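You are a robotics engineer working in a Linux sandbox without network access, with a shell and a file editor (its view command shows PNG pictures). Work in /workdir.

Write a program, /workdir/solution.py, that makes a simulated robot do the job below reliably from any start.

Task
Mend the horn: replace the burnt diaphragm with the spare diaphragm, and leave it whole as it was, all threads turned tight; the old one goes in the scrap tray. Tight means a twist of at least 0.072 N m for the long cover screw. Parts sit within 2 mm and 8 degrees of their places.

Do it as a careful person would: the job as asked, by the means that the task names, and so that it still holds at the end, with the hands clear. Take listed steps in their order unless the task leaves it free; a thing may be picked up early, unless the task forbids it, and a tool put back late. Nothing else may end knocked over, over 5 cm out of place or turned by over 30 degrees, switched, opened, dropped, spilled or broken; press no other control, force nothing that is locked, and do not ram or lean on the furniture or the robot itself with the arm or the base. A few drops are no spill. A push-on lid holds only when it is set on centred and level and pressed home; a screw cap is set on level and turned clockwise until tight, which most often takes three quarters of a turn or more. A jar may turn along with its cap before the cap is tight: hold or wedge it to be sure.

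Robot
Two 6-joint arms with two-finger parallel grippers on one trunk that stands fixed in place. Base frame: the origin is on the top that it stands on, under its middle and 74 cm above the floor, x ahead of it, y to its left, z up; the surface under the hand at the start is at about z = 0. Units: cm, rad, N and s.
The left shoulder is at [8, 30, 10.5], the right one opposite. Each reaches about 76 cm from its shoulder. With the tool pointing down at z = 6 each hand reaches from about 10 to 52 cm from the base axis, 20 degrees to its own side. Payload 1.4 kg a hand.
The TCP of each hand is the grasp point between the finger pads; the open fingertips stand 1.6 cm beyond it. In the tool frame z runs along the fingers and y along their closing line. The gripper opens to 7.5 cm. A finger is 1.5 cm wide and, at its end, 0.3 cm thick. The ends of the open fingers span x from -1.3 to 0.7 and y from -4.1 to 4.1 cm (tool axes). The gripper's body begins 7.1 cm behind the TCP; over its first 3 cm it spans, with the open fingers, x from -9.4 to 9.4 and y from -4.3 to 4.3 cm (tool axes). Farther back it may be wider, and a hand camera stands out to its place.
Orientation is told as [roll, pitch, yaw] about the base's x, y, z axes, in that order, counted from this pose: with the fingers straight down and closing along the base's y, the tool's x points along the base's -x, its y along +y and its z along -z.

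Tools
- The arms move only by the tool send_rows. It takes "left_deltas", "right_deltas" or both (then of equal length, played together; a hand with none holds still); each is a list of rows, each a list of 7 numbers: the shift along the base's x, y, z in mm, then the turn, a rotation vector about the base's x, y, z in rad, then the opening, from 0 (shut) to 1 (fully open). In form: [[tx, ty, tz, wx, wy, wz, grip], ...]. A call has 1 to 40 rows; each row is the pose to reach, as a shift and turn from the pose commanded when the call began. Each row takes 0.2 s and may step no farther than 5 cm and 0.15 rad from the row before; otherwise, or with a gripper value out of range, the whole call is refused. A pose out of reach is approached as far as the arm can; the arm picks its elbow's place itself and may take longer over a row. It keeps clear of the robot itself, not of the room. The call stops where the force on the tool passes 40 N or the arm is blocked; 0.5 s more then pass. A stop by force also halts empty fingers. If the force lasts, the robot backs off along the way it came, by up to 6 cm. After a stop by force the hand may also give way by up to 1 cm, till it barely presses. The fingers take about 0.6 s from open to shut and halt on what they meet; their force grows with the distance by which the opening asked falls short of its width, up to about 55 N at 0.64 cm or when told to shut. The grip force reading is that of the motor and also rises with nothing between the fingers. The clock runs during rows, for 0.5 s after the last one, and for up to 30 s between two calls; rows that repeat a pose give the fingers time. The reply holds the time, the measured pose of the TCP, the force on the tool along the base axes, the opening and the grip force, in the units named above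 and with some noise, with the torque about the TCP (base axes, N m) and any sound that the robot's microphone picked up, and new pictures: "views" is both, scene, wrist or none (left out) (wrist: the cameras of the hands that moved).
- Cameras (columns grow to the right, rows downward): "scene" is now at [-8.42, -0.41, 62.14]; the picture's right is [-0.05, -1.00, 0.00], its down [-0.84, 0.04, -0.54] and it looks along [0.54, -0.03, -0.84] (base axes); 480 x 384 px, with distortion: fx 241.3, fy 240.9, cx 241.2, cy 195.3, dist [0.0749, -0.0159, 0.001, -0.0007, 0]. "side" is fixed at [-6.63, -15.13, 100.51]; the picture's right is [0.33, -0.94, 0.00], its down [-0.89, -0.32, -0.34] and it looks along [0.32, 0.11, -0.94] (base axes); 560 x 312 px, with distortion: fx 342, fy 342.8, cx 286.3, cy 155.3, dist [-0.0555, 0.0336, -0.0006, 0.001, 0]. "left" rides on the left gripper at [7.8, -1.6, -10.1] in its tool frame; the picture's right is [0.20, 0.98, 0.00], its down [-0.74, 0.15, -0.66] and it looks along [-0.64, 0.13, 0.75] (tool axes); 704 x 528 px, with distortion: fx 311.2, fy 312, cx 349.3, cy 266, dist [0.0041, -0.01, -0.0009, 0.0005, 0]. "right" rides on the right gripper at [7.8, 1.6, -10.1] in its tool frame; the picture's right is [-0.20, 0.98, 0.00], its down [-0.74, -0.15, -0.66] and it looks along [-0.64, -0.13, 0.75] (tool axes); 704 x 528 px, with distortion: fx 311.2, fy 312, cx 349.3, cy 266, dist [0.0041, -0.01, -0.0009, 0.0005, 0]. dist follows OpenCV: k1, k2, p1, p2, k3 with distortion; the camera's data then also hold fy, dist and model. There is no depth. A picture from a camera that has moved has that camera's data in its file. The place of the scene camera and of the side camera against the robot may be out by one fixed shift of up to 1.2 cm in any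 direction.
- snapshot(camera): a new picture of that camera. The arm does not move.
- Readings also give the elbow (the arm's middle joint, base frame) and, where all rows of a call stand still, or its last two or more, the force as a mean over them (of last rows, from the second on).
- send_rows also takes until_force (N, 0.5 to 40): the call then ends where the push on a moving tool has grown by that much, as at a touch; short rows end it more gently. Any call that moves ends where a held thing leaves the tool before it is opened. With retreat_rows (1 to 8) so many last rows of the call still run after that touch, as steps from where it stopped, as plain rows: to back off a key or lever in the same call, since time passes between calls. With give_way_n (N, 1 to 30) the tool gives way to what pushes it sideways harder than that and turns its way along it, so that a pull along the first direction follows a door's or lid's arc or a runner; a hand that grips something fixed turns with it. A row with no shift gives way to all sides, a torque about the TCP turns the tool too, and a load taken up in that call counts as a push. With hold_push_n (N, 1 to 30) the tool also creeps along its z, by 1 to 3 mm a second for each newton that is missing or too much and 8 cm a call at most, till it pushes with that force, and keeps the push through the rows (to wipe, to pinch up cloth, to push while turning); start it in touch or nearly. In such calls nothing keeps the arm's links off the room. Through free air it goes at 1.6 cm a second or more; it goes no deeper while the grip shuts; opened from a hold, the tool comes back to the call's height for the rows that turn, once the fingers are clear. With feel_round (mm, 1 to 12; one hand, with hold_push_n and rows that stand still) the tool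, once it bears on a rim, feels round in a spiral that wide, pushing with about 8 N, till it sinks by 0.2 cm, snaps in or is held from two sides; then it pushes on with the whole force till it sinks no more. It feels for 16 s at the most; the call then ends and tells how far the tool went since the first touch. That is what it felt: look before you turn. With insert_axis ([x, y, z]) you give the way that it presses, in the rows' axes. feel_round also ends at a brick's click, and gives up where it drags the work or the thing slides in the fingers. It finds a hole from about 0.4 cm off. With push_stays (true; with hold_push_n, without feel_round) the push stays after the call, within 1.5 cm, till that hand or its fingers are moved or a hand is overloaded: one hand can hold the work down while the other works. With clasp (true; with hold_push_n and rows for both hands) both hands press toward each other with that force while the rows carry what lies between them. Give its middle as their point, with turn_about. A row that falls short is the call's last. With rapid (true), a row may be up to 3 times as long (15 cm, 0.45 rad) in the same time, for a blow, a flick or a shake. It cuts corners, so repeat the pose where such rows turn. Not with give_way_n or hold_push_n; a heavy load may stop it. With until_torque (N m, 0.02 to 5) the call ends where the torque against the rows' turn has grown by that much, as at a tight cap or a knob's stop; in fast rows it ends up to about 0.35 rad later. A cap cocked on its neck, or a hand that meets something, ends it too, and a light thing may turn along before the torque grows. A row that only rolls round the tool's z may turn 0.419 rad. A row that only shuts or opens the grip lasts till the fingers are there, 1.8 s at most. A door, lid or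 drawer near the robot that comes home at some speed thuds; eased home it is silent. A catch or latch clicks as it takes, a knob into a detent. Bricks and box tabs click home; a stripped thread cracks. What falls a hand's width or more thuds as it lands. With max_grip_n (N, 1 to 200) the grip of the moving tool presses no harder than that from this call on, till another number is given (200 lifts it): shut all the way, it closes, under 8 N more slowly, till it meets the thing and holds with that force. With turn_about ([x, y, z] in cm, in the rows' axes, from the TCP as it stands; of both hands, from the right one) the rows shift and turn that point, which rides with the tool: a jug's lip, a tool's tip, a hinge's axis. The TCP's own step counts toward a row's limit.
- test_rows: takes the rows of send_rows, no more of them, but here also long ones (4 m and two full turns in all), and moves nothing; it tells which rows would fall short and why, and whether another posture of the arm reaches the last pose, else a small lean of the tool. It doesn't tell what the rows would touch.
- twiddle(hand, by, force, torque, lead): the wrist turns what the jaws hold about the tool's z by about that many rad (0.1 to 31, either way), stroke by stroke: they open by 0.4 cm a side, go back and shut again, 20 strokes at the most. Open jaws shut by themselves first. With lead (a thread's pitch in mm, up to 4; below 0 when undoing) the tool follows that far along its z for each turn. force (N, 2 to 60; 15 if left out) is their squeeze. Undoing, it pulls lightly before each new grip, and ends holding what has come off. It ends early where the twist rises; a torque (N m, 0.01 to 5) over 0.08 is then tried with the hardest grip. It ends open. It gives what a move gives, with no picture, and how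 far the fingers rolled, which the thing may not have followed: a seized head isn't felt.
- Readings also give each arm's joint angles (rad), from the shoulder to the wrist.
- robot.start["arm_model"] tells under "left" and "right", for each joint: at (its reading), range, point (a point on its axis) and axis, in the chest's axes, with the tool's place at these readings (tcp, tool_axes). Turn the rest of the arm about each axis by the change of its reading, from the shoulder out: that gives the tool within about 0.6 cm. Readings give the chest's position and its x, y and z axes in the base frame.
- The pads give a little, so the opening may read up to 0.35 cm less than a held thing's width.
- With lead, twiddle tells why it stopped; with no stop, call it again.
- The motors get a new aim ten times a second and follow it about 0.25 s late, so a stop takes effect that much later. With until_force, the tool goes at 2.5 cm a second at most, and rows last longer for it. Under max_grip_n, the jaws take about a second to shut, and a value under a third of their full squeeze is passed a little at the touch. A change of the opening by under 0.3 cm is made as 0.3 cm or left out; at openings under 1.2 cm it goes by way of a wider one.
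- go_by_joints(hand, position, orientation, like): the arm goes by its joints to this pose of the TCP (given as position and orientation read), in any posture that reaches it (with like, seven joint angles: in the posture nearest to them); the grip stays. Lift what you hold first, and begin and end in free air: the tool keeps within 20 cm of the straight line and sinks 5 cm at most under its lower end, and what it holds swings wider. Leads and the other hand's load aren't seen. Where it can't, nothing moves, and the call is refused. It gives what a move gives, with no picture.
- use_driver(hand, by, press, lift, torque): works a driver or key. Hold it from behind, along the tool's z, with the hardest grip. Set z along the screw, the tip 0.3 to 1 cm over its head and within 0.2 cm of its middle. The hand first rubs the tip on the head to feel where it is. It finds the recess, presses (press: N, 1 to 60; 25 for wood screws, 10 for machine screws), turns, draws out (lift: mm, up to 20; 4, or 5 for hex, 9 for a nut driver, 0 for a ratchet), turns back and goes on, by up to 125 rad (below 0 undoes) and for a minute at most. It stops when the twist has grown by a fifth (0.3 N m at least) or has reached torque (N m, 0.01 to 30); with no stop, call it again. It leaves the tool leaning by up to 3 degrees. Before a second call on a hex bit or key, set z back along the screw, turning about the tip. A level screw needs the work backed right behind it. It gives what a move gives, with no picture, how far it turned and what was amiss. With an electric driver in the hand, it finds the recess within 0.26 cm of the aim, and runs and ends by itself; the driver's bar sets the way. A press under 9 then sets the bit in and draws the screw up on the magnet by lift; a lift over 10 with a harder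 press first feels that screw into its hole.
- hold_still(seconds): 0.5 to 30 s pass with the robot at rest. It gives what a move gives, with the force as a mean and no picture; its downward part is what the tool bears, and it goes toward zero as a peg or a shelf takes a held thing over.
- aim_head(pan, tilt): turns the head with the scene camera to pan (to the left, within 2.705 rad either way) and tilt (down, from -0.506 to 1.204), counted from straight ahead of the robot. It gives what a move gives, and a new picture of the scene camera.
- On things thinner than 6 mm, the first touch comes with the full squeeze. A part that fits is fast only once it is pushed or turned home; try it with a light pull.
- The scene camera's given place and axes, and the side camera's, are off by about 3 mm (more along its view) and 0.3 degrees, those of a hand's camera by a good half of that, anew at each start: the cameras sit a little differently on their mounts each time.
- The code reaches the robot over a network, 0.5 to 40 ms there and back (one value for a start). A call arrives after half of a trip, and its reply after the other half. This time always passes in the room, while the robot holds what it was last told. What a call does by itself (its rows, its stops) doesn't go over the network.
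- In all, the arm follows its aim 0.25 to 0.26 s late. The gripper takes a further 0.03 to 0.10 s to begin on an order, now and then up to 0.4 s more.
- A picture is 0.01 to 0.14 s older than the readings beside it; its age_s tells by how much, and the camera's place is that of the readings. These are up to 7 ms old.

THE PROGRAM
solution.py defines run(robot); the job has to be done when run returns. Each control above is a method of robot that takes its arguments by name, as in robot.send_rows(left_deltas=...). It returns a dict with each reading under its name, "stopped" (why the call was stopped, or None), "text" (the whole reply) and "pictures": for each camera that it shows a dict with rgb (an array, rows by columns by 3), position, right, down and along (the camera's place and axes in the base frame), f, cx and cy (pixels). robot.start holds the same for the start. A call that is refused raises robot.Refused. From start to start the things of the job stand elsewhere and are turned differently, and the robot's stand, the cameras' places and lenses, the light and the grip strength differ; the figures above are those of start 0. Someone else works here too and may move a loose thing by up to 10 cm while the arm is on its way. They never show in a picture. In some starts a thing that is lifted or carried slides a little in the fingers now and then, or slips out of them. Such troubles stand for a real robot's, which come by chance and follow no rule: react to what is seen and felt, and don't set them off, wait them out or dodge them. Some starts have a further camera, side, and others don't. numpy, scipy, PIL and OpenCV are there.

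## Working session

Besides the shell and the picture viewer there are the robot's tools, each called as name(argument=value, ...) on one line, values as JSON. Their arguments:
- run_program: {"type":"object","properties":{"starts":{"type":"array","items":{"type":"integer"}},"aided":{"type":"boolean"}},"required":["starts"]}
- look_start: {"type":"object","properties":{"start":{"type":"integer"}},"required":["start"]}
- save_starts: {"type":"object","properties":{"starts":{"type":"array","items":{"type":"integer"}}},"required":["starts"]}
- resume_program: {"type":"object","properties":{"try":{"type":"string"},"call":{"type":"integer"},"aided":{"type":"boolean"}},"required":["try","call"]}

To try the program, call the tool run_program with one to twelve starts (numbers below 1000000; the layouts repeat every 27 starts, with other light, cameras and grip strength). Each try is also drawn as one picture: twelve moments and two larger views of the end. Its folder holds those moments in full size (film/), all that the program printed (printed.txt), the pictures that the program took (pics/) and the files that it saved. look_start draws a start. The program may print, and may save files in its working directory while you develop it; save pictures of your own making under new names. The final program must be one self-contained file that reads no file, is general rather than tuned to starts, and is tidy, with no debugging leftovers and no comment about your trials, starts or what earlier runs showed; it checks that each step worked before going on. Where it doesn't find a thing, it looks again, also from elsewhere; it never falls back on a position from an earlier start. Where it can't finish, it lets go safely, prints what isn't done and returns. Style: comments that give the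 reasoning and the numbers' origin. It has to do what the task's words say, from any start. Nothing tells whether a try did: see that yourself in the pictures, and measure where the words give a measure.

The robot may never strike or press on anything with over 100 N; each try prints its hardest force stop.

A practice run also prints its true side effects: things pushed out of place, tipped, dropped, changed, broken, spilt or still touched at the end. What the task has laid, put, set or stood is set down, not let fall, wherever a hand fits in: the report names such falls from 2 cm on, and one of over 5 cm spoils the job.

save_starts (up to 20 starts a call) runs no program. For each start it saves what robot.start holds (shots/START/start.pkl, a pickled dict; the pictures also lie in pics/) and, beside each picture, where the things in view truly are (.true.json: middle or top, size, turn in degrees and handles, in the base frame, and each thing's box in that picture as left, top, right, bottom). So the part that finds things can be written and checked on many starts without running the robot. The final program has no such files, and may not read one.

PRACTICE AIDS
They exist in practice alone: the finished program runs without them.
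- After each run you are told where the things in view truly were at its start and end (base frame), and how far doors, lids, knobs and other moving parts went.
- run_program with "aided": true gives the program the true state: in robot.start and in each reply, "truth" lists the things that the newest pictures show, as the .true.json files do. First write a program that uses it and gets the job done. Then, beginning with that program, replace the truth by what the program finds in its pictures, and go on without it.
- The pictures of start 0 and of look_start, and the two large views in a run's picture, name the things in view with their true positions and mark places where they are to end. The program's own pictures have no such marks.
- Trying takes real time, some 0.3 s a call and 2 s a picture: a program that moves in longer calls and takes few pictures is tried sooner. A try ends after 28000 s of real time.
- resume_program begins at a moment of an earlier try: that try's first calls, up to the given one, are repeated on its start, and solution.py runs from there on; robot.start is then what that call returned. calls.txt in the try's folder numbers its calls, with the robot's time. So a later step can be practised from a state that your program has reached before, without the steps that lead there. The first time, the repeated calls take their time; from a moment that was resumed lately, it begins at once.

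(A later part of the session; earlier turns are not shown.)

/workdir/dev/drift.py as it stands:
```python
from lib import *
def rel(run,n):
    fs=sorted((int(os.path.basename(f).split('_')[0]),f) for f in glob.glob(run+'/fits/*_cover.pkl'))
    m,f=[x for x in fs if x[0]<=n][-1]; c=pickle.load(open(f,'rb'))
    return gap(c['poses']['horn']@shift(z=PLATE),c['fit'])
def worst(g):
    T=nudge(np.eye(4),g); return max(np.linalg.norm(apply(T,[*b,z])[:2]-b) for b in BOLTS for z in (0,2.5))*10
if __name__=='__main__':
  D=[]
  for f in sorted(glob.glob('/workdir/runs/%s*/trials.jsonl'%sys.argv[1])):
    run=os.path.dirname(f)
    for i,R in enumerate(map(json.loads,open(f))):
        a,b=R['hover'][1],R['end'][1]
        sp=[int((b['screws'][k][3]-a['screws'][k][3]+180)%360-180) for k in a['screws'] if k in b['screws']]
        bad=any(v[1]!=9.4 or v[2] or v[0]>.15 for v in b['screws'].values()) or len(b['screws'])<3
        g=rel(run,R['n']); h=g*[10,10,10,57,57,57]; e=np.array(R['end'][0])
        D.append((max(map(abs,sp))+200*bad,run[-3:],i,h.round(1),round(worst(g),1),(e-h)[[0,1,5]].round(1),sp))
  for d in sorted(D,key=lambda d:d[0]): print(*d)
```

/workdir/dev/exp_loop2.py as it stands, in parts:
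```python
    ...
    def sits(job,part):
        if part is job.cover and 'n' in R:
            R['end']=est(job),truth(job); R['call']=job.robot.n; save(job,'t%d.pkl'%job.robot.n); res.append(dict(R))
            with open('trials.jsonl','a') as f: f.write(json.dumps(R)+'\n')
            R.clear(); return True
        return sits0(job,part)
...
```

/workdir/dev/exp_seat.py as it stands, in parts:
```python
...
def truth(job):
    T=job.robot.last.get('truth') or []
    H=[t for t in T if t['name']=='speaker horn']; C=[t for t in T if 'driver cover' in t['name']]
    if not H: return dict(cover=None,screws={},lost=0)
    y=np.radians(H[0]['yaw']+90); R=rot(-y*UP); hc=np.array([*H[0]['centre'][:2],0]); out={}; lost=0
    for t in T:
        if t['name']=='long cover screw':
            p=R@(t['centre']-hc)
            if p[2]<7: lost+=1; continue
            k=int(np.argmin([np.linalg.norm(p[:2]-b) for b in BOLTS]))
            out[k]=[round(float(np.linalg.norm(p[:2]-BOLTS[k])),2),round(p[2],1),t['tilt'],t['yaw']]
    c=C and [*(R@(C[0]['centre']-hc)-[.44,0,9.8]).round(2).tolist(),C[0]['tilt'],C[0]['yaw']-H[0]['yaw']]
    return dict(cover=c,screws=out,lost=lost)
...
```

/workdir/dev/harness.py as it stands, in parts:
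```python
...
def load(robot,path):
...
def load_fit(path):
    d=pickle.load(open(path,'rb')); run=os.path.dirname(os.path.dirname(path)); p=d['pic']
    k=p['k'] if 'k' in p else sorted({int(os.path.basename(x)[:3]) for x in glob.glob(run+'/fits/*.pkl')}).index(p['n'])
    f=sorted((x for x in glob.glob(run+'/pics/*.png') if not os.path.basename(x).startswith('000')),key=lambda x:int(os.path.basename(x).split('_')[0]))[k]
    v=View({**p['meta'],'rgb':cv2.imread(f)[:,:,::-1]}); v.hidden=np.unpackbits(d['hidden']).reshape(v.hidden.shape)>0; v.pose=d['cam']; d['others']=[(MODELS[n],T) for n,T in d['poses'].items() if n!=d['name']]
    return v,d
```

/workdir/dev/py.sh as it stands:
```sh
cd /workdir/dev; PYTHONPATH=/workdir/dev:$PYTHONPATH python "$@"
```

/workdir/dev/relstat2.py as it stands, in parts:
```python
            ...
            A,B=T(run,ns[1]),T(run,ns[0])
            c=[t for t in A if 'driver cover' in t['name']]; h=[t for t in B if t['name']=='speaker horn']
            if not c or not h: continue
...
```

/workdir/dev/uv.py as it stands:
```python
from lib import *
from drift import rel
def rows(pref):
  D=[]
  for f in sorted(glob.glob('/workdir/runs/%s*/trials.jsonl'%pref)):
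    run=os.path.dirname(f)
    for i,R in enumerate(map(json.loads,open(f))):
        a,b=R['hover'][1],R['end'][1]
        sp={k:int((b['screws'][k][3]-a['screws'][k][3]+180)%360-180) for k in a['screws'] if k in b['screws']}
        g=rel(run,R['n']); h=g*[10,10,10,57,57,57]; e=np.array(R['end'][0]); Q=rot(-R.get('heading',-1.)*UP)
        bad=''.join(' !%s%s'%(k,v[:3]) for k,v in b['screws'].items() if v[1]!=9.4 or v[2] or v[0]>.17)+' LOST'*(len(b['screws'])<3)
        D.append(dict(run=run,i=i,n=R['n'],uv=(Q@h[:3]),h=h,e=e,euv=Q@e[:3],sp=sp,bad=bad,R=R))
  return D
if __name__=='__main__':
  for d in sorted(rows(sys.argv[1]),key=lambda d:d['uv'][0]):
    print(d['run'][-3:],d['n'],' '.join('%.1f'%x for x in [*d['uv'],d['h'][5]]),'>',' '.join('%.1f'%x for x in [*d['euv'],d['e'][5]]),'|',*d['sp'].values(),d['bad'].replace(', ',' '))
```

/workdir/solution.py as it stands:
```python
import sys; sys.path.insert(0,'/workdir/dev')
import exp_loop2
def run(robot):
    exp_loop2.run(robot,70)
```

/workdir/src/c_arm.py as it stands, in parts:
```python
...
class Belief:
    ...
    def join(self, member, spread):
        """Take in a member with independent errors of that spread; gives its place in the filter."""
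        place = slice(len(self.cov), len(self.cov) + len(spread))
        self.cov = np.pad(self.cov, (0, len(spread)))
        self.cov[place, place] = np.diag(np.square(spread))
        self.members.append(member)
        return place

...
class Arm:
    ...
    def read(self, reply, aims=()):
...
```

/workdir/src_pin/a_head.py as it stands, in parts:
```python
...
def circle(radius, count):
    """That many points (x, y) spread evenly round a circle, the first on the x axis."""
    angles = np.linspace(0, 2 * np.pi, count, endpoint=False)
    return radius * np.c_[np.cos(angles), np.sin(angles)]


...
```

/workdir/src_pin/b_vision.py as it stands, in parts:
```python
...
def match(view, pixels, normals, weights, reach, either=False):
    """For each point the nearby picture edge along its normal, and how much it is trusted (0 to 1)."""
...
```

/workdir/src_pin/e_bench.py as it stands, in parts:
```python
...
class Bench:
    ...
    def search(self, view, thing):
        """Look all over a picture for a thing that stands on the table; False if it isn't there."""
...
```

```bash
cd /workdir && cat > /tmp/x.py <<'E'
import glob,re,collections,pickle,os
C=collections.OrderedDict()
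for lg in sorted(glob.glob('/workdir/runs/*/log.txt')):
    run=lg[:-8]; T=open(lg).read(); L=T.split('\n'); r=run.split('/')[-1]
    if r[:3] in('086','087'): continue
    for i,l in enumerate(L):
        if '= sits(cover' in l:
            ns=[]
            for m in L[i::-1]:
                x=re.match(r'\s*[.X][ wM]? (\d+) l',m)
                if x: n=int(x[1]); break
            f=glob.glob('%s/fits/%03d_*.pkl'%(run,n)); B=(pickle.load(open(f[0],'rb')).get('truth') or []) if f else []
            S=[t for t in B if t['name'].endswith('cover screw')]
            dips=[m for m in L[max(0,i-9):i] if 'left.dip(-' in m]
            mode='H' if dips and float(re.search(r'dip\((-[\d.]+)',dips[-1])[1])<-.45 else 'D'
            flag=''.join('(%.1f,%d)'%(s['centre'][2],s['tilt']) for s in S if s['centre'][2]!=9.4 or s['tilt'])
            end='ok' if '=== STEP 12' in T else 'FAIL' if 'FAILED tighten' in T else '?'
            C.setdefault(r[:3],[]).append('%s:%s%s%s%s'%(r[9:],mode,len(S),flag,end))
for k,v in C.items(): print(k,*v)
E
bash dev/py.sh /tmp/x.py
```

```text
053 11:D3ok 15:D3ok 32:D3ok
054 0:D3ok 12:D3ok 14:D3ok 16:D3ok 36:D3ok
056 8:D3(9.5,10)(9.6,4)(9.5,9)? 8:D3(9.5,3)(9.6,4)(9.5,6)? 8:D3(9.5,9)(9.6,5)(9.5,10)? 8:D3(9.5,1)(9.6,5)(9.5,1)?
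057 17:D3ok 19:D3ok 20:D3ok 21:D2FAIL 22:D3ok 24:D3ok 26:D3ok
058 21:D3?
062 24:D3ok 25:D3(9.6,4)ok 40:D3ok 41:D3ok 42:D3ok 43:D3ok 7:D3ok 8:D3ok
064 48:D3ok 57:D3ok 59:D3ok 60:D3FAIL 63:D3ok 65:D3(9.5,8)(9.5,0)(9.4,3)ok 65:D3ok 72:D3ok 77:D3ok
071 100:D3ok 101:D3(9.5,2)ok 102:D3ok 103:D3ok 104:D3(9.4,1)(9.5,5)ok 112:D3ok 55:D3ok 58:D3ok 63:D3ok 64:D3ok 82:D3ok 85:D3ok
075 101:D3ok 113:D3ok 114:D3ok 115:D3ok 201:D3(0.3,85)FAIL 206:D3(9.5,4)FAIL 58:D3ok 85:D3ok
076 201:D3?
085 201:D3(9.5,2)ok 206:D3ok 300:D2FAIL 301:D3ok 302:D3ok 303:H3ok 304:H3ok 305:H3ok 306:H3ok 307:H3ok 308:H3(9.5,3)(9.5,3)ok 309:H3(9.7,2)FAIL 309:H3(9.5,0)(9.8,3)FAIL 309:D3(9.4,8)(9.8,2)FAIL 309:D3(9.5,3)(9.6,5)FAIL 309:D3(9.8,3)FAIL
```

```bash
cd /workdir && cat > dev/askew.py <<'E'
from lib import *
def screws(T):
    C=[t for t in T if 'driver cover' in t['name']]
    if not C or C[0]['tilt']>2: return None
    c=C[0]; R=rot(-np.radians(c['yaw']+90)*UP); out={}
    for t in T:
        if t['name']=='long cover screw':
            p=R@np.subtract(t['centre'],c['centre'])+[.44,0,2]; k=int(np.argmin([np.linalg.norm(p[:2]-b) for b in BOLTS]))
            d=rot(-np.radians([0,120,-120][k])*UP)@(p-[*BOLTS[k],0]); out[k]=(*d.round(2).tolist(),t['tilt'])
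    return c['centre'][2],out
if __name__=='__main__':
  for run in sorted(sum((glob.glob('/workdir/runs/%s*'%a) for a in sys.argv[1:]),[])):
    seen=set(); last={}; out=[]
    for f in sorted(glob.glob(run+'/fits/*.pkl'),key=lambda f:int(f.split('/')[-1].split('_')[0])):
        n=int(f.split('/')[-1].split('_')[0])
        if n in seen: continue
        seen.add(n); s=screws(pickle.load(open(f,'rb')).get('truth') or [])
        if not s: continue
        for k,d in s[1].items():
            off=np.hypot(*d[:2])>.26
            if (off or k in last) and (k not in last or np.linalg.norm(np.subtract(d[:3],last[k][:3]))>.25 and np.hypot(*d[:2])<2):
                out.append('%d z%.0f k%d%s'%(n,s[0],k,str(d).replace(', ',' '))); last[k]=d
                if not off: del last[k]
    if out: print(run.split('/')[-1].replace('_start','_'),' | '.join(out[:8]))
E
bash dev/py.sh /workdir/dev/askew.py 05 06 07 08 | cut -c1-330
```

```text
057_20 361 z11 k2(-0.32 -0.25 1.2 3) | 365 z10 k2(0.01 -0.12 1.6 0)
057_21 350 z10 k0(3.75 0.47 -7.5 85)
062_25 363 z10 k1(-0.31 -0.04 1.8 4) | 501 z10 k1(-0.01 -0.03 1.6 0)
071_101 421 z10 k1(0.09 0.35 1.7 2) | 542 z10 k1(-0.0 -0.1 1.6 0)
071_104 434 z10 k2(-0.35 -0.1 1.6 5) | 481 z10 k2(0.04 -0.06 1.6 0)
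074_101 447 z10 k1(0.09 0.35 1.7 2)
075_201 368 z10 k0(4.49 2.76 -7.5 85)
075_206 450 z10 k1(-0.26 0.34 1.7 4) | 493 z10 k1(-0.41 0.59 1.8 2)
085_201 353 z10 k2(-0.26 -0.34 1.7 2) | 420 z10 k2(0.01 -0.12 1.6 0)
085_300 398 z10 k1(4.63 12.12 -7.5 85)
085_308 427 z10 k1(-0.07 -0.41 1.7 3) | 427 z10 k2(-0.25 -0.27 1.7 3) | 431 z10 k1(0.1 0.07 1.6 0) | 431 z10 k2(0.01 -0.12 1.6 0)
085_309 386 z15 k2(-0.46 -0.51 1.3 4) | 428 z12 k2(-0.46 -0.51 1.6 4) | 554 z15 k2(-0.51 -0.42 1.9 5)
086_300 430 z10 k2(-0.02 0.48 1.7 3) | 458 z15 k2(-0.34 0.56 1.2 0)
086_306 231 z10 k1(0.14 0.44 1.3 2)
086_307 298 z10 k2(-0.03 0.4 1.7 4)
087_113 854 z10 k2(0.04 -0.57 1.7 2) | 896 z2 k1(1.99 0.93 0.3 85) | 900 z2 k1(-0.1 0.01 1.7 0) | 902 z2 k1(1.99 0.93 0.3 85) | 913 z15 k1(0.04 0.06 1.2 0)
087_114 456 z11 k2(-0.33 0.26 1.3 3) | 461 z10 k2(-0.03 0.04 1.6 0)
087_300 413 z10 k0(-0.17 -0.46 1.7 1)
087_302 293 z10 k2(0.49 0.04 1.5 12) | 332 z2 k0(5.86 -4.55 0.3 85) | 367 z10 k0(-0.06 -0.06 1.6 0)
087_303 477 z10 k2(-0.02 0.4 1.7 1) | 514 z2 k2(-0.04 -0.01 1.7 0) | 747 z10 k2(-0.28 0.18 1.8 2) | 782 z2 k2(0.04 -0.07 1.7 0) | 1307 z10 k1(0.33 -0.02 2.8 35) | 1311 z10 k1(0.77 -0.06 3.1 43)
087_306 853 z15 k1(0.69 -0.5 1.2 0)
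087_307 305 z2 k1(-0.32 -0.64 2.0 6) | 326 z12 k1(-0.35 -0.71 2.3 3) | 339 z11 k1(-0.35 -0.71 2.7 4) | 358 z11 k1(-0.18 -0.81 3.0 4) | 401 z10 k1(-0.28 -0.72 3.3 4)
```

```bash
cd /workdir && cat > /tmp/x.py <<'E'
import sys; sys.path.insert(0,'/workdir/dev')
from uv import *
D=rows('086')+rows('087')
im=np.full((400,1200,3),255,np.uint8)
for k in range(3):
    cv2.rectangle(im,(k*400+20,20),(k*400+380,380),(0,0,0)); cv2.line(im,(k*400+20,200),(k*400+380,200),(200,200,200))
    for a in (-90,0,90): cv2.line(im,(k*400+200+a,20),(k*400+200+a,380),(200,200,200))
for d in D:
    a,b=d['R']['hover'][1]['screws'],d['R']['end'][1]['screws']
    if d['e'][2]>4: continue
    for k,s in a.items():
        sp=d['sp'].get(k); bad=sp is None or b[k][0]>.25
        cv2.circle(im,(int(int(k)*400+200+s[3]),int(200-(sp if sp is not None else 170))),4 if bad else 2,(0,0,255) if bad else (0,0,0),-1)
cv2.imwrite('/workdir/v/a.png',im)
E
bash dev/py.sh /tmp/x.py
```

```text
(no output)
```

View /workdir/v/a.png

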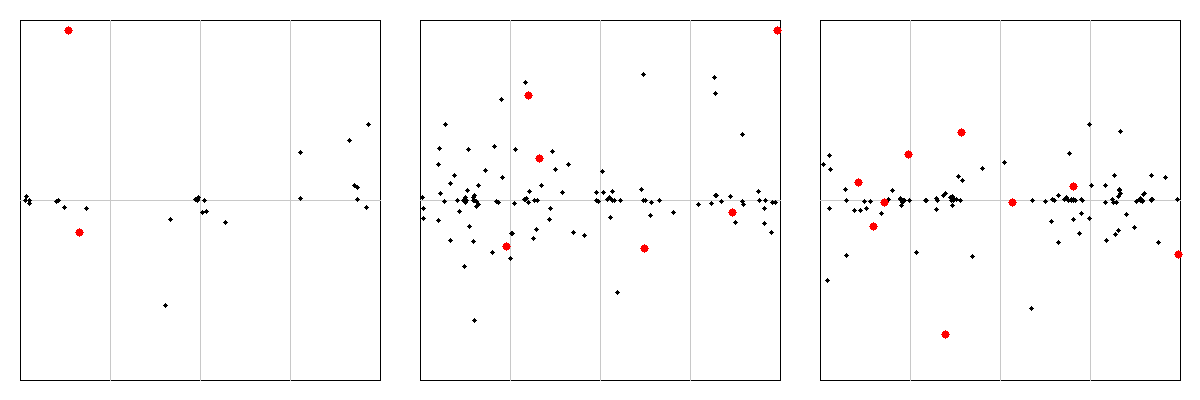

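```bash
cd /workdir && sed -n 40,200p dev/exp_seat.py | cut -c1-220; for r in runs/07[6-9]* runs/08[0-4]*; do echo $r $(tail -1 $r/solution.py | cut -c1-130); done | awk '{k=substr($1,1,8); if(k!=p) print; p=k}'
```

```text
            job.sink_tip(k); ok=job.on_screw(k,.25,LOOSE-.25,LOOSE+.25); offset=np.clip(.6*(offset-job.tip_from(k)[:2]),-.2,.2)
            if ok: job.press(7,7,10,10,13,13,13,13,10,7,5)
            job.draw_tip(k)
            if ok: break
    job.park_driver()
def run(robot,variants,minutes,state=None):
    t0=time.time(); V=[globals()[v] for v in variants]; count=[int(abs(robot.start['left_position'][0])*100)]; res=[]
    def seat(job,part):
        if part is not job.cover: return seat0(job,part)
        arm,size=job.left,PARTS['cover']
        for _ in range(3):
            if job.line_up(part): break
            arm.dip(size.seat+5-part.pose[2,3]); job.inspect(job.horn,arm)
        else: raise GiveUp('line up')
        v=V[count[0]%len(V)]; count[0]+=1; R=dict(v=v.__name__,n=job.robot.n,hover=(est(job),truth(job)))
        gently=v(job,R)
        part.put(upright(size.seat*UP,yaw_of(inv(job.horn.pose)@part.pose)),np.repeat([.15,.03],3),job.horn)
        arm.let_go(size.opening,gently); arm.dip(3); seen=job.see(arm,job.horn,part); R['end']=est(job),truth(job); arm.grip(7.5)
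        R['call']=job.robot.n; save(job,'t%d.pkl'%job.robot.n); res.append(R)
        with open('trials.jsonl','a') as f: f.write(json.dumps(R)+'\n')
        return True
    seat0=Job.seat; Job.seat=seat; ccf=Job.cover_comes_free; Job.cover_comes_free=lambda job: pull(job) if res else ccf(job)
    with open('log.txt','w',buffering=1) as f, contextlib.redirect_stdout(f):
        job=load(robot,state) if state else main_(robot,last=8)
        try:
            job.persist(job.cover,job.install)
            while time.time()-t0<60*minutes and not os.path.exists('/workdir/dev/STOP'):
                job.persist(job.cover,job.install)
        except Exception as e: print('FAILED',repr(e),traceback.format_exc())
    print(len(res),[l[:100] for l in open('log.txt') if l.startswith('FAILED')])

def pull(job):
    a=job.left; c=job.cover; P=a.pose
    def note(tag):
        job.picture(job.left); L=job.robot.last; h=true_of(L,'horn'); cv=true_of(L,'cover')
        print('PULL %.1f hand %.2f Fz %s horn %s t%d y%d cover %s t%d %s'%(tag,c.pose[2,3]-PLATE,L['left_ft_force'][2],h['centre'],h['tilt'],h['yaw'],cv['centre'],cv['tilt'],[(float(s[1]),s[2],int(s[3])) for s in truth(j
    for F in np.arange(0,14,1.5):
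        a.forces['pull']=(c.local[:3,3],F*UP); aim=a.solve(shift(z=.5)@P)
        a.send([aim+a.trim+a.strain(aim)]*3)
        if VERBOSE: note(F)
        if c.pose[2,3]-PLATE>1.5: break
    del a.forces['pull']; a.send([a.rest()]*2); note(F)
    job.horn.loosen([.5,.5,0,0,0,.05]); job.check_load(a,job.horn)
    return True
VERBOSE=False
runs/076_start201 exp_rel.run(robot,'/workdir/runs/075_start201/s9.pkl',n=4)
runs/077_start201 exp_rel2.run(robot,'same')
runs/078_start201 robot.hold_still(seconds=.5)
runs/079_start201 exp_rel2.run(robot,'slow')
runs/080_start201 exp_seat.run(robot,['low','held','light','lightlow'],4,'/workdir/runs/075_start201/s9.pkl')
runs/081_start201 exp_seat.probe(robot,'/workdir/runs/080_start201/t399.pkl')
runs/082_start201 exp_seat.probe2(robot,'/workdir/runs/080_start201/t399.pkl')
runs/083_start201 if all(c[2]==0 for c in C): exp_seat.probe2(robot,'/workdir/runs/080_start201/t399.pkl')
runs/084_start201 exp_seat.run(robot,['low','held','light','lightlow'],7,'/workdir/runs/075_start201/s9.pkl')
```

```bash
cd /workdir && for s in 201 206 300 301 302 303 304 305 306 307 308 309; do echo "$s: $(sed -n '/=== STEP 9/,/=== STEP 10/p' runs/085_start$s/log.txt | sed -n '/< line_up/,$p' | grep -o "left.dip([-0-9.]*\|left.settle\|sits(cover) [A-Za-z]* .*" | tr '\n' ' ' | cut -c1-200)"; done; ls -d runs/085* | tr '\n' ' '; cat runs/085_start303/solution.py | tail -30; ls src_bak7 src_bak8; diff src_bak7/f_parts.py src_bak8/f_parts.py | head -70
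```

```text
201: left.dip(-0.41 left.dip(3 sits(cover) True [ 0.1  0.4  0.1 -0.1  0.4  0.6] 
206: left.dip(-0.34 left.dip(3 sits(cover) True [-0.9 -0.3  0.   0.3  0.3  0. ] 
300: left.dip(-0.41 left.dip(3 sits(cover) True [-0.2  0.3  0.4  0.1  0.2 -0.1] 
301: left.dip(-0.24 left.dip(3 sits(cover) True [ 0.1 -0.1  0.4  0.4  0.2  0.1] 
302: left.dip(-0.27 left.dip(3 sits(cover) True [-0.1  0.1 -0.2  0.1  0.3  0.3] 
303: left.dip(-0.47 left.dip(3 sits(cover) True [-0.5  0.  -0.1  0.2  0.2  0.4] 
304: left.dip(-0.49 left.dip(3 sits(cover) True [ 0.2 -0.7 -0.4  0.2  0.2 -0.3] 
305: left.dip(-0.58 left.dip(3 sits(cover) True [-0.2  0.7  0.3  0.4  0.1  0.3] 
306: left.dip(-0.55 left.dip(3 sits(cover) True [-0.4  0.1  0.2  0.1  0.2  0.3] 
307: left.dip(-0.64 left.dip(3 sits(cover) True [-0.4 -0.2  0.1  0.4  0.3 -1. ] 
308: left.dip(-0.53 left.dip(3 sits(cover) True [ 0.1 -0.3 -0.1  0.2  0.2  0.7] 
309: left.dip(-0.49 left.dip(3 sits(cover) False [-0.6 -0.3  4.1 -2.8  3.3  0.4] left.settle left.dip(1.60 left.dip(3 left.settle left.dip(-0.55 left.dip(3 sits(cover) False [-0.9  1.1  2.6 -3.5  2.6 -1.3]
runs/085_start201 runs/085_start206 runs/085_start300 runs/085_start301 runs/085_start302 runs/085_start303 runs/085_start304 runs/085_start305 runs/085_start306 runs/085_start307 runs/085_start308 runs/085_start309 import sys; sys.path.insert(0,'/workdir/dev')
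import harness
def run(robot):
    harness.main(robot,)
src_bak7:
a_head.py
b_vision.py
c_arm.py
d_models.py
e_bench.py
f_parts.py
g_job.py
h_run.py

src_bak8:
a_head.py
b_vision.py
c_arm.py
d_models.py
e_bench.py
f_parts.py
g_job.py
h_run.py
```

```bash
cd /workdir && ls -t runs | head -60 | tr '\n' ' '; echo; ls -t dev | head -14 | tr '\n' ' '; grep -l -i "twist" dev/*.py
```

```text
087_start309 087_start305 087_start303 087_start114 087_start306 087_start113 087_start308 087_start300 087_start307 087_start115 087_start302 087_start304 086_start115 086_start300 086_start301 086_start302 086_start309 086_start201 086_start307 086_start308 086_start304 086_start303 086_start306 086_start113 085_start309 085_start300 085_start301 085_start305 085_start308 085_start302 085_start304 085_start201 085_start306 085_start307 085_start303 085_start206 084_start201 083_start201 082_start201 081_start201 080_start201 079_start201 078_start201 077_start201 076_start201 075_start206 075_start58 075_start201 075_start85 075_start101 075_start114 075_start113 075_start115 074_start101 073_start206 072_start206 072_start207 072_start220 072_start201 072_start208 
askew.py uv.py __pycache__ exp_loop2.py drift.py loops.py exp_loop.py py.sh relstat2.py exp_seat.py trials.py relstat.py harness.py exp_rel2.py dev/e1.py
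dev/exp_c2.py
```

```bash
cd /workdir && cat dev/exp_rel2.py | cut -c1-200; cat dev/exp_rel.py | cut -c1-200; cat runs/076_start201/printed.txt runs/077_start201/printed.txt runs/079_start201/printed.txt | cut -c1-260 | head -60; python dev/trials.py 08 2>/dev/null | grep -v "^086\|^087" | cut -c1-250 | head -12
```

```text
import harness
from harness import *
from exp_rel import screws
def prep(robot,run,state,n):
    job=load(robot,'/workdir/runs/%s/%s'%(run,state)); S={d['n']:d for d in map(json.loads,open('/workdir/runs/%s/sends.jsonl'%run))}
    a=job.left; d=S[n]; a.q=np.array(d['q']); a.aim=np.array(d['aims'][-1]); a.slack[0]=d['slack']; a.errors[:]=d['err']; a.trim[:]=d['trim']; a.width=d['w']; a.opening=0; job.robot.n=n
    return job,S
def run(robot,mode):
    job,S=prep(robot,'075_start201','s9.pkl',363); a=job.left
    if mode=='same':
        a.opening=5.4/7.5; a.send(list(map(np.array,S[364]['aims']))); print(a.reply['text'][-300:]); screws(job,'let go')
        for n in (365,366,367): a.send(list(map(np.array,S[n]['aims']))); screws(job,'up')
    if mode=='slow':
        for k in range(14):
            a.dip(-.08); S=screws(job,'down %.2f F %s'%(a.pose[2,3],a.reply['left_ft_force']))
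        a.let_go(5.4,True); screws(job,'let go')
import harness
from harness import *
def screws(job,tag,cam='left'):
    T=job.robot.snapshot(camera=cam)['truth']
    c=[t for t in T if 'driver cover' in t['name']]
    S=[(t['centre'],t.get('tilt')) for t in T if t['name'].endswith('cover screw')]
    print('['+tag+']',job.robot.n,c and (c[0]['centre'],c[0]['yaw'],c[0]['tilt']),S,'w',job.left.width)
    return S
def run(robot,state,n=4,patch=None):
    with open('log.txt','w',buffering=1) as f, contextlib.redirect_stdout(f):
        job=load(robot,state)
        lg=Arm.let_go
        def lg2(a,w,gently=False):
            screws(job,'hover')
            (patch or lg)(a,w,gently)
            screws(job,'let go')
        Arm.let_go=lg2
        try:
            for k in range(n):
                job.persist(job.cover,job.install)
                S=screws(job,'END')
                if any(s[0][2]<5 for s in S): break
        except Exception as e: print('FAILED',repr(e),traceback.format_exc())
    for l in open('log.txt'):
        if l.startswith(('FAILED','[')) or 'STOPPED' in l or '##' in l: print(l.rstrip()[:200])
   ## 362 taken
[hover] 362 ([33.2, 5.0, 10.9], -90.0, 0) [([30.8, 8.5, 10.1], 0), ([30.8, 1.5, 10.1], 0)] w 3.91
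   ## 364 taken
[let go] 364 ([33.2, 5.0, 9.8], -90.0, 0) [([36.9, 5.0, 9.4], 0), ([30.8, 8.5, 9.4], 0), ([30.8, 1.4, 9.4], 0)] w 5.42
   ## 369 taken
[END] 369 ([33.2, 5.0, 9.8], -90.0, 0) [([36.9, 5.0, 9.4], 0), ([30.8, 8.5, 9.4], 0), ([30.8, 1.4, 9.4], 0)] w 7.49
   ## 386 taken
[hover] 386 ([33.1, 5.2, 9.9], -90.0, 0) [([30.6, 8.7, 9.4], 0), ([30.6, 1.6, 9.4], 0)] w 3.91
   ## 388 taken
[let go] 388 ([33.1, 5.2, 9.8], -90.0, 0) [([36.7, 5.2, 9.4], 0), ([30.6, 8.7, 9.4], 0), ([30.6, 1.6, 9.4], 0)] w 5.42
FAILED HeldDown('a screw holds the cover down') Traceback (most recent call last):
4.1
right_joint angles: [-0.115, -0.74, 0.0, 1.785, 1.033, 1.607, 0.042]
right_elbow: [-9.71, -28.2, 30.01]
left joints allow a turn about the tool's z of: [1.92, -2.269]
chest position: [0.0, -0.0, 10.48]
chest axes: [[1.0, 0.0, 0.0], [0.0, 1.0, 0.0], [0.0, 0.0, 1.0]]
head pan, tilt: [-0.15, 0.948]
   ## 365 taken
[let go] 365 ([33.3, 5.0, 9.8], -90.0, 0) [([36.9, 5.0, 9.4], 0), ([30.7, 8.5, 9.4], 0), ([30.8, 1.4, 9.4], 0)] w 5.4
   ## 367 taken
[up] 367 ([33.3, 5.0, 9.8], -90.0, 0) [([36.9, 5.0, 9.4], 0), ([30.7, 8.5, 9.4], 0), ([30.8, 1.4, 9.4], 0)] w 5.4
   ## 369 taken
[up] 369 ([33.3, 5.0, 9.8], -90.0, 0) [([36.9, 5.0, 9.4], 0), ([30.7, 8.5, 9.4], 0), ([30.8, 1.4, 9.4], 0)] w 5.4
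   ## 371 taken
[up] 371 ([33.3, 5.0, 9.8], -90.0, 0) [([36.9, 5.0, 9.4], 0), ([30.7, 8.5, 9.4], 0), ([30.8, 1.4, 9.4], 0)] w 5.4
= left.dip(-0.08) 0.02 at [31.83  4.54 13.23] w 3.89 F [-0.2, 0.2, -0.4] calls 1
[down 13.23 F [-0.2, 0.2, -0.4]] 365 ([33.1, 5.0, 10.7], -90.0, 0) [([30.6, 8.5, 9.9], 0), ([30.6, 1.5, 9.9], 0)] w 3.89
= left.dip(-0.08) -0.07 at [31.78  4.6  12.92] w 3.89 F [0.5, 0.6, -0.2] calls 1
[down 12.92 F [0.5, 0.6, -0.2]] 367 ([33.1, 5.1, 10.4], -90.0, 0) [([30.6, 8.6, 9.6], 0), ([30.5, 1.6, 9.6], 0)] w 3.89
= left.dip(-0.08) -0.05 at [31.82  4.57 12.74] w 3.89 F [0.6, 0.0, -0.2] calls 1
[down 12.74 F [0.6, 0.0, -0.2]] 369 ([33.1, 5.1, 10.2], -90.0, 0) [([30.7, 8.6, 9.4], 0), ([30.7, 1.5, 9.4], 0)] w 3.89
= left.dip(-0.08) -0.16 at [31.85  4.58 12.5 ] w 3.89 F [-2.8, 1.6, -2.6] calls 1
[down 12.50 F [-2.8, 1.6, -2.6]] 371 ([33.1, 5.1, 9.9], -90.0, 0) [([30.7, 8.6, 9.4], 0), ([30.7, 1.5, 9.4], 0)] w 3.89
= left.dip(-0.08) -0.06 at [31.87  4.57 12.35] w 3.89 F [-0.8, -0.6, 0.7] calls 1
[down 12.35 F [-0.8, -0.6, 0.7]] 373 ([33.1, 5.1, 9.8], -90.0, 0) [([30.7, 8.6, 9.4], 0), ([30.7, 1.5, 9.4], 0)] w 3.89
= left.dip(-0.08) 0.05 at [31.91  4.54 12.33] w 3.89 F [-2.3, 2.1, 0.7] calls 3
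[down 12.33 F [-2.3, 2.1, 0.7]] 377 ([33.2, 5.0, 9.8], -90.0, 0) [([30.7, 8.6, 9.4], 0), ([30.7, 1.5, 9.4], 0)] w 3.89
= left.dip(-0.08) 0.08 at [31.91  4.54 12.34] w 3.89 F [-2.1, 0.6, 0.9] calls 3
[down 12.34 F [-2.1, 0.6, 0.9]] 381 ([33.2, 5.0, 9.8], -90.0, 0) [([30.7, 8.6, 9.4], 0), ([30.7, 1.5, 9.4], 0)] w 3.89
= left.dip(-0.08) 0.07 at [31.92  4.53 12.35] w 3.89 F [-2.0, -0.1, 0.4] calls 3
[down 12.35 F [-2.0, -0.1, 0.4]] 385 ([33.2, 5.0, 9.8], -90.0, 0) [([30.7, 8.6, 9.4], 0), ([30.7, 1.5, 9.4], 0)] w 3.89
= left.dip(-0.08) 0.04 at [31.95  4.52 12.35] w 3.89 F [-1.2, 0.8, 0.6] calls 3
[down 12.35 F [-1.2, 0.8, 0.6]] 389 ([33.2, 5.0, 9.8], -90.0, 0) [([30.7, 8.6, 9.4], 0), ([30.7, 1.5, 9.4], 0)] w 3.89
= left.dip(-0.08) 0.02 at [31.99  4.49 12.34] w 3.89 F [-1.2, -0.2, -0.2] calls 3
[down 12.34 F [-1.2, -0.2, -0.2]] 393 ([33.2, 5.0, 9.8], -90.0, 0) [([30.7, 8.6, 9.4], 0), ([30.7, 1.5, 9.4], 0)] w 3.89
= left.dip(-0.08) 0.06 at [32.01  4.49 12.33] w 3.89 F [-1.1, 1.1, 0.2] calls 3
[down 12.33 F [-1.1, 1.1, 0.2]] 397 ([33.3, 5.0, 9.8], -90.0, 0) [([30.7, 8.6, 9.4], 0), ([30.7, 1.5, 9.4], 0)] w 3.89
= left.dip(-0.08) 0.06 at [32.02  4.49 12.34] w 3.89 F [-1.8, 1.3, 1.0] calls 3
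[down 12.34 F [-1.8, 1.3, 1.0]] 401 ([33.3, 5.0, 9.8], -90.0, 0) [([30.7, 8.6, 9.4], 0), ([30.7, 1.5, 9.4], 0)] w 3.89
= left.dip(-0.08) 0.07 at [32.02  4.49 12.33] w 3.89 F [-3.2, 2.1, 0.7] calls 3
[down 12.33 F [-3.2, 2.1, 0.7]] 405 ([33.3, 5.0, 9.8], -90.0, 0) [([30.7, 8.6, 9.4], 0), ([30.7, 1.5, 9.4], 0)] w 3.89
= left.dip(-0.08) 0.09 at [32.01  4.49 12.33] w 3.89 F [-2.5, 1.7, 0.3] calls 3
[down 12.33 F [-2.5, 1.7, 0.3]] 409 ([33.3, 5.0, 9.8], -90.0, 0) [([30.7, 8.6, 9.4], 0), ([30.7, 1.5, 9.4], 0)] w 3.89
= left.grip(3.99) None at [32.02  4.48 12.37] w 3.89 F [0.7, -0.4, -0.8] calls 1
= left.grip(5.40) None at [32.01  4.47 12.39] w 5.40 F [-0.1, -0.8, 0.5] calls 1
[let go] 412 ([33.3, 5.0, 9.8], -90.0, 0) [([36.9, 5.0, 9.4], 0), ([30.7, 8.6, 9.4], 0), ([30.7, 1.5, 9.4], 0)] w 5.4
```

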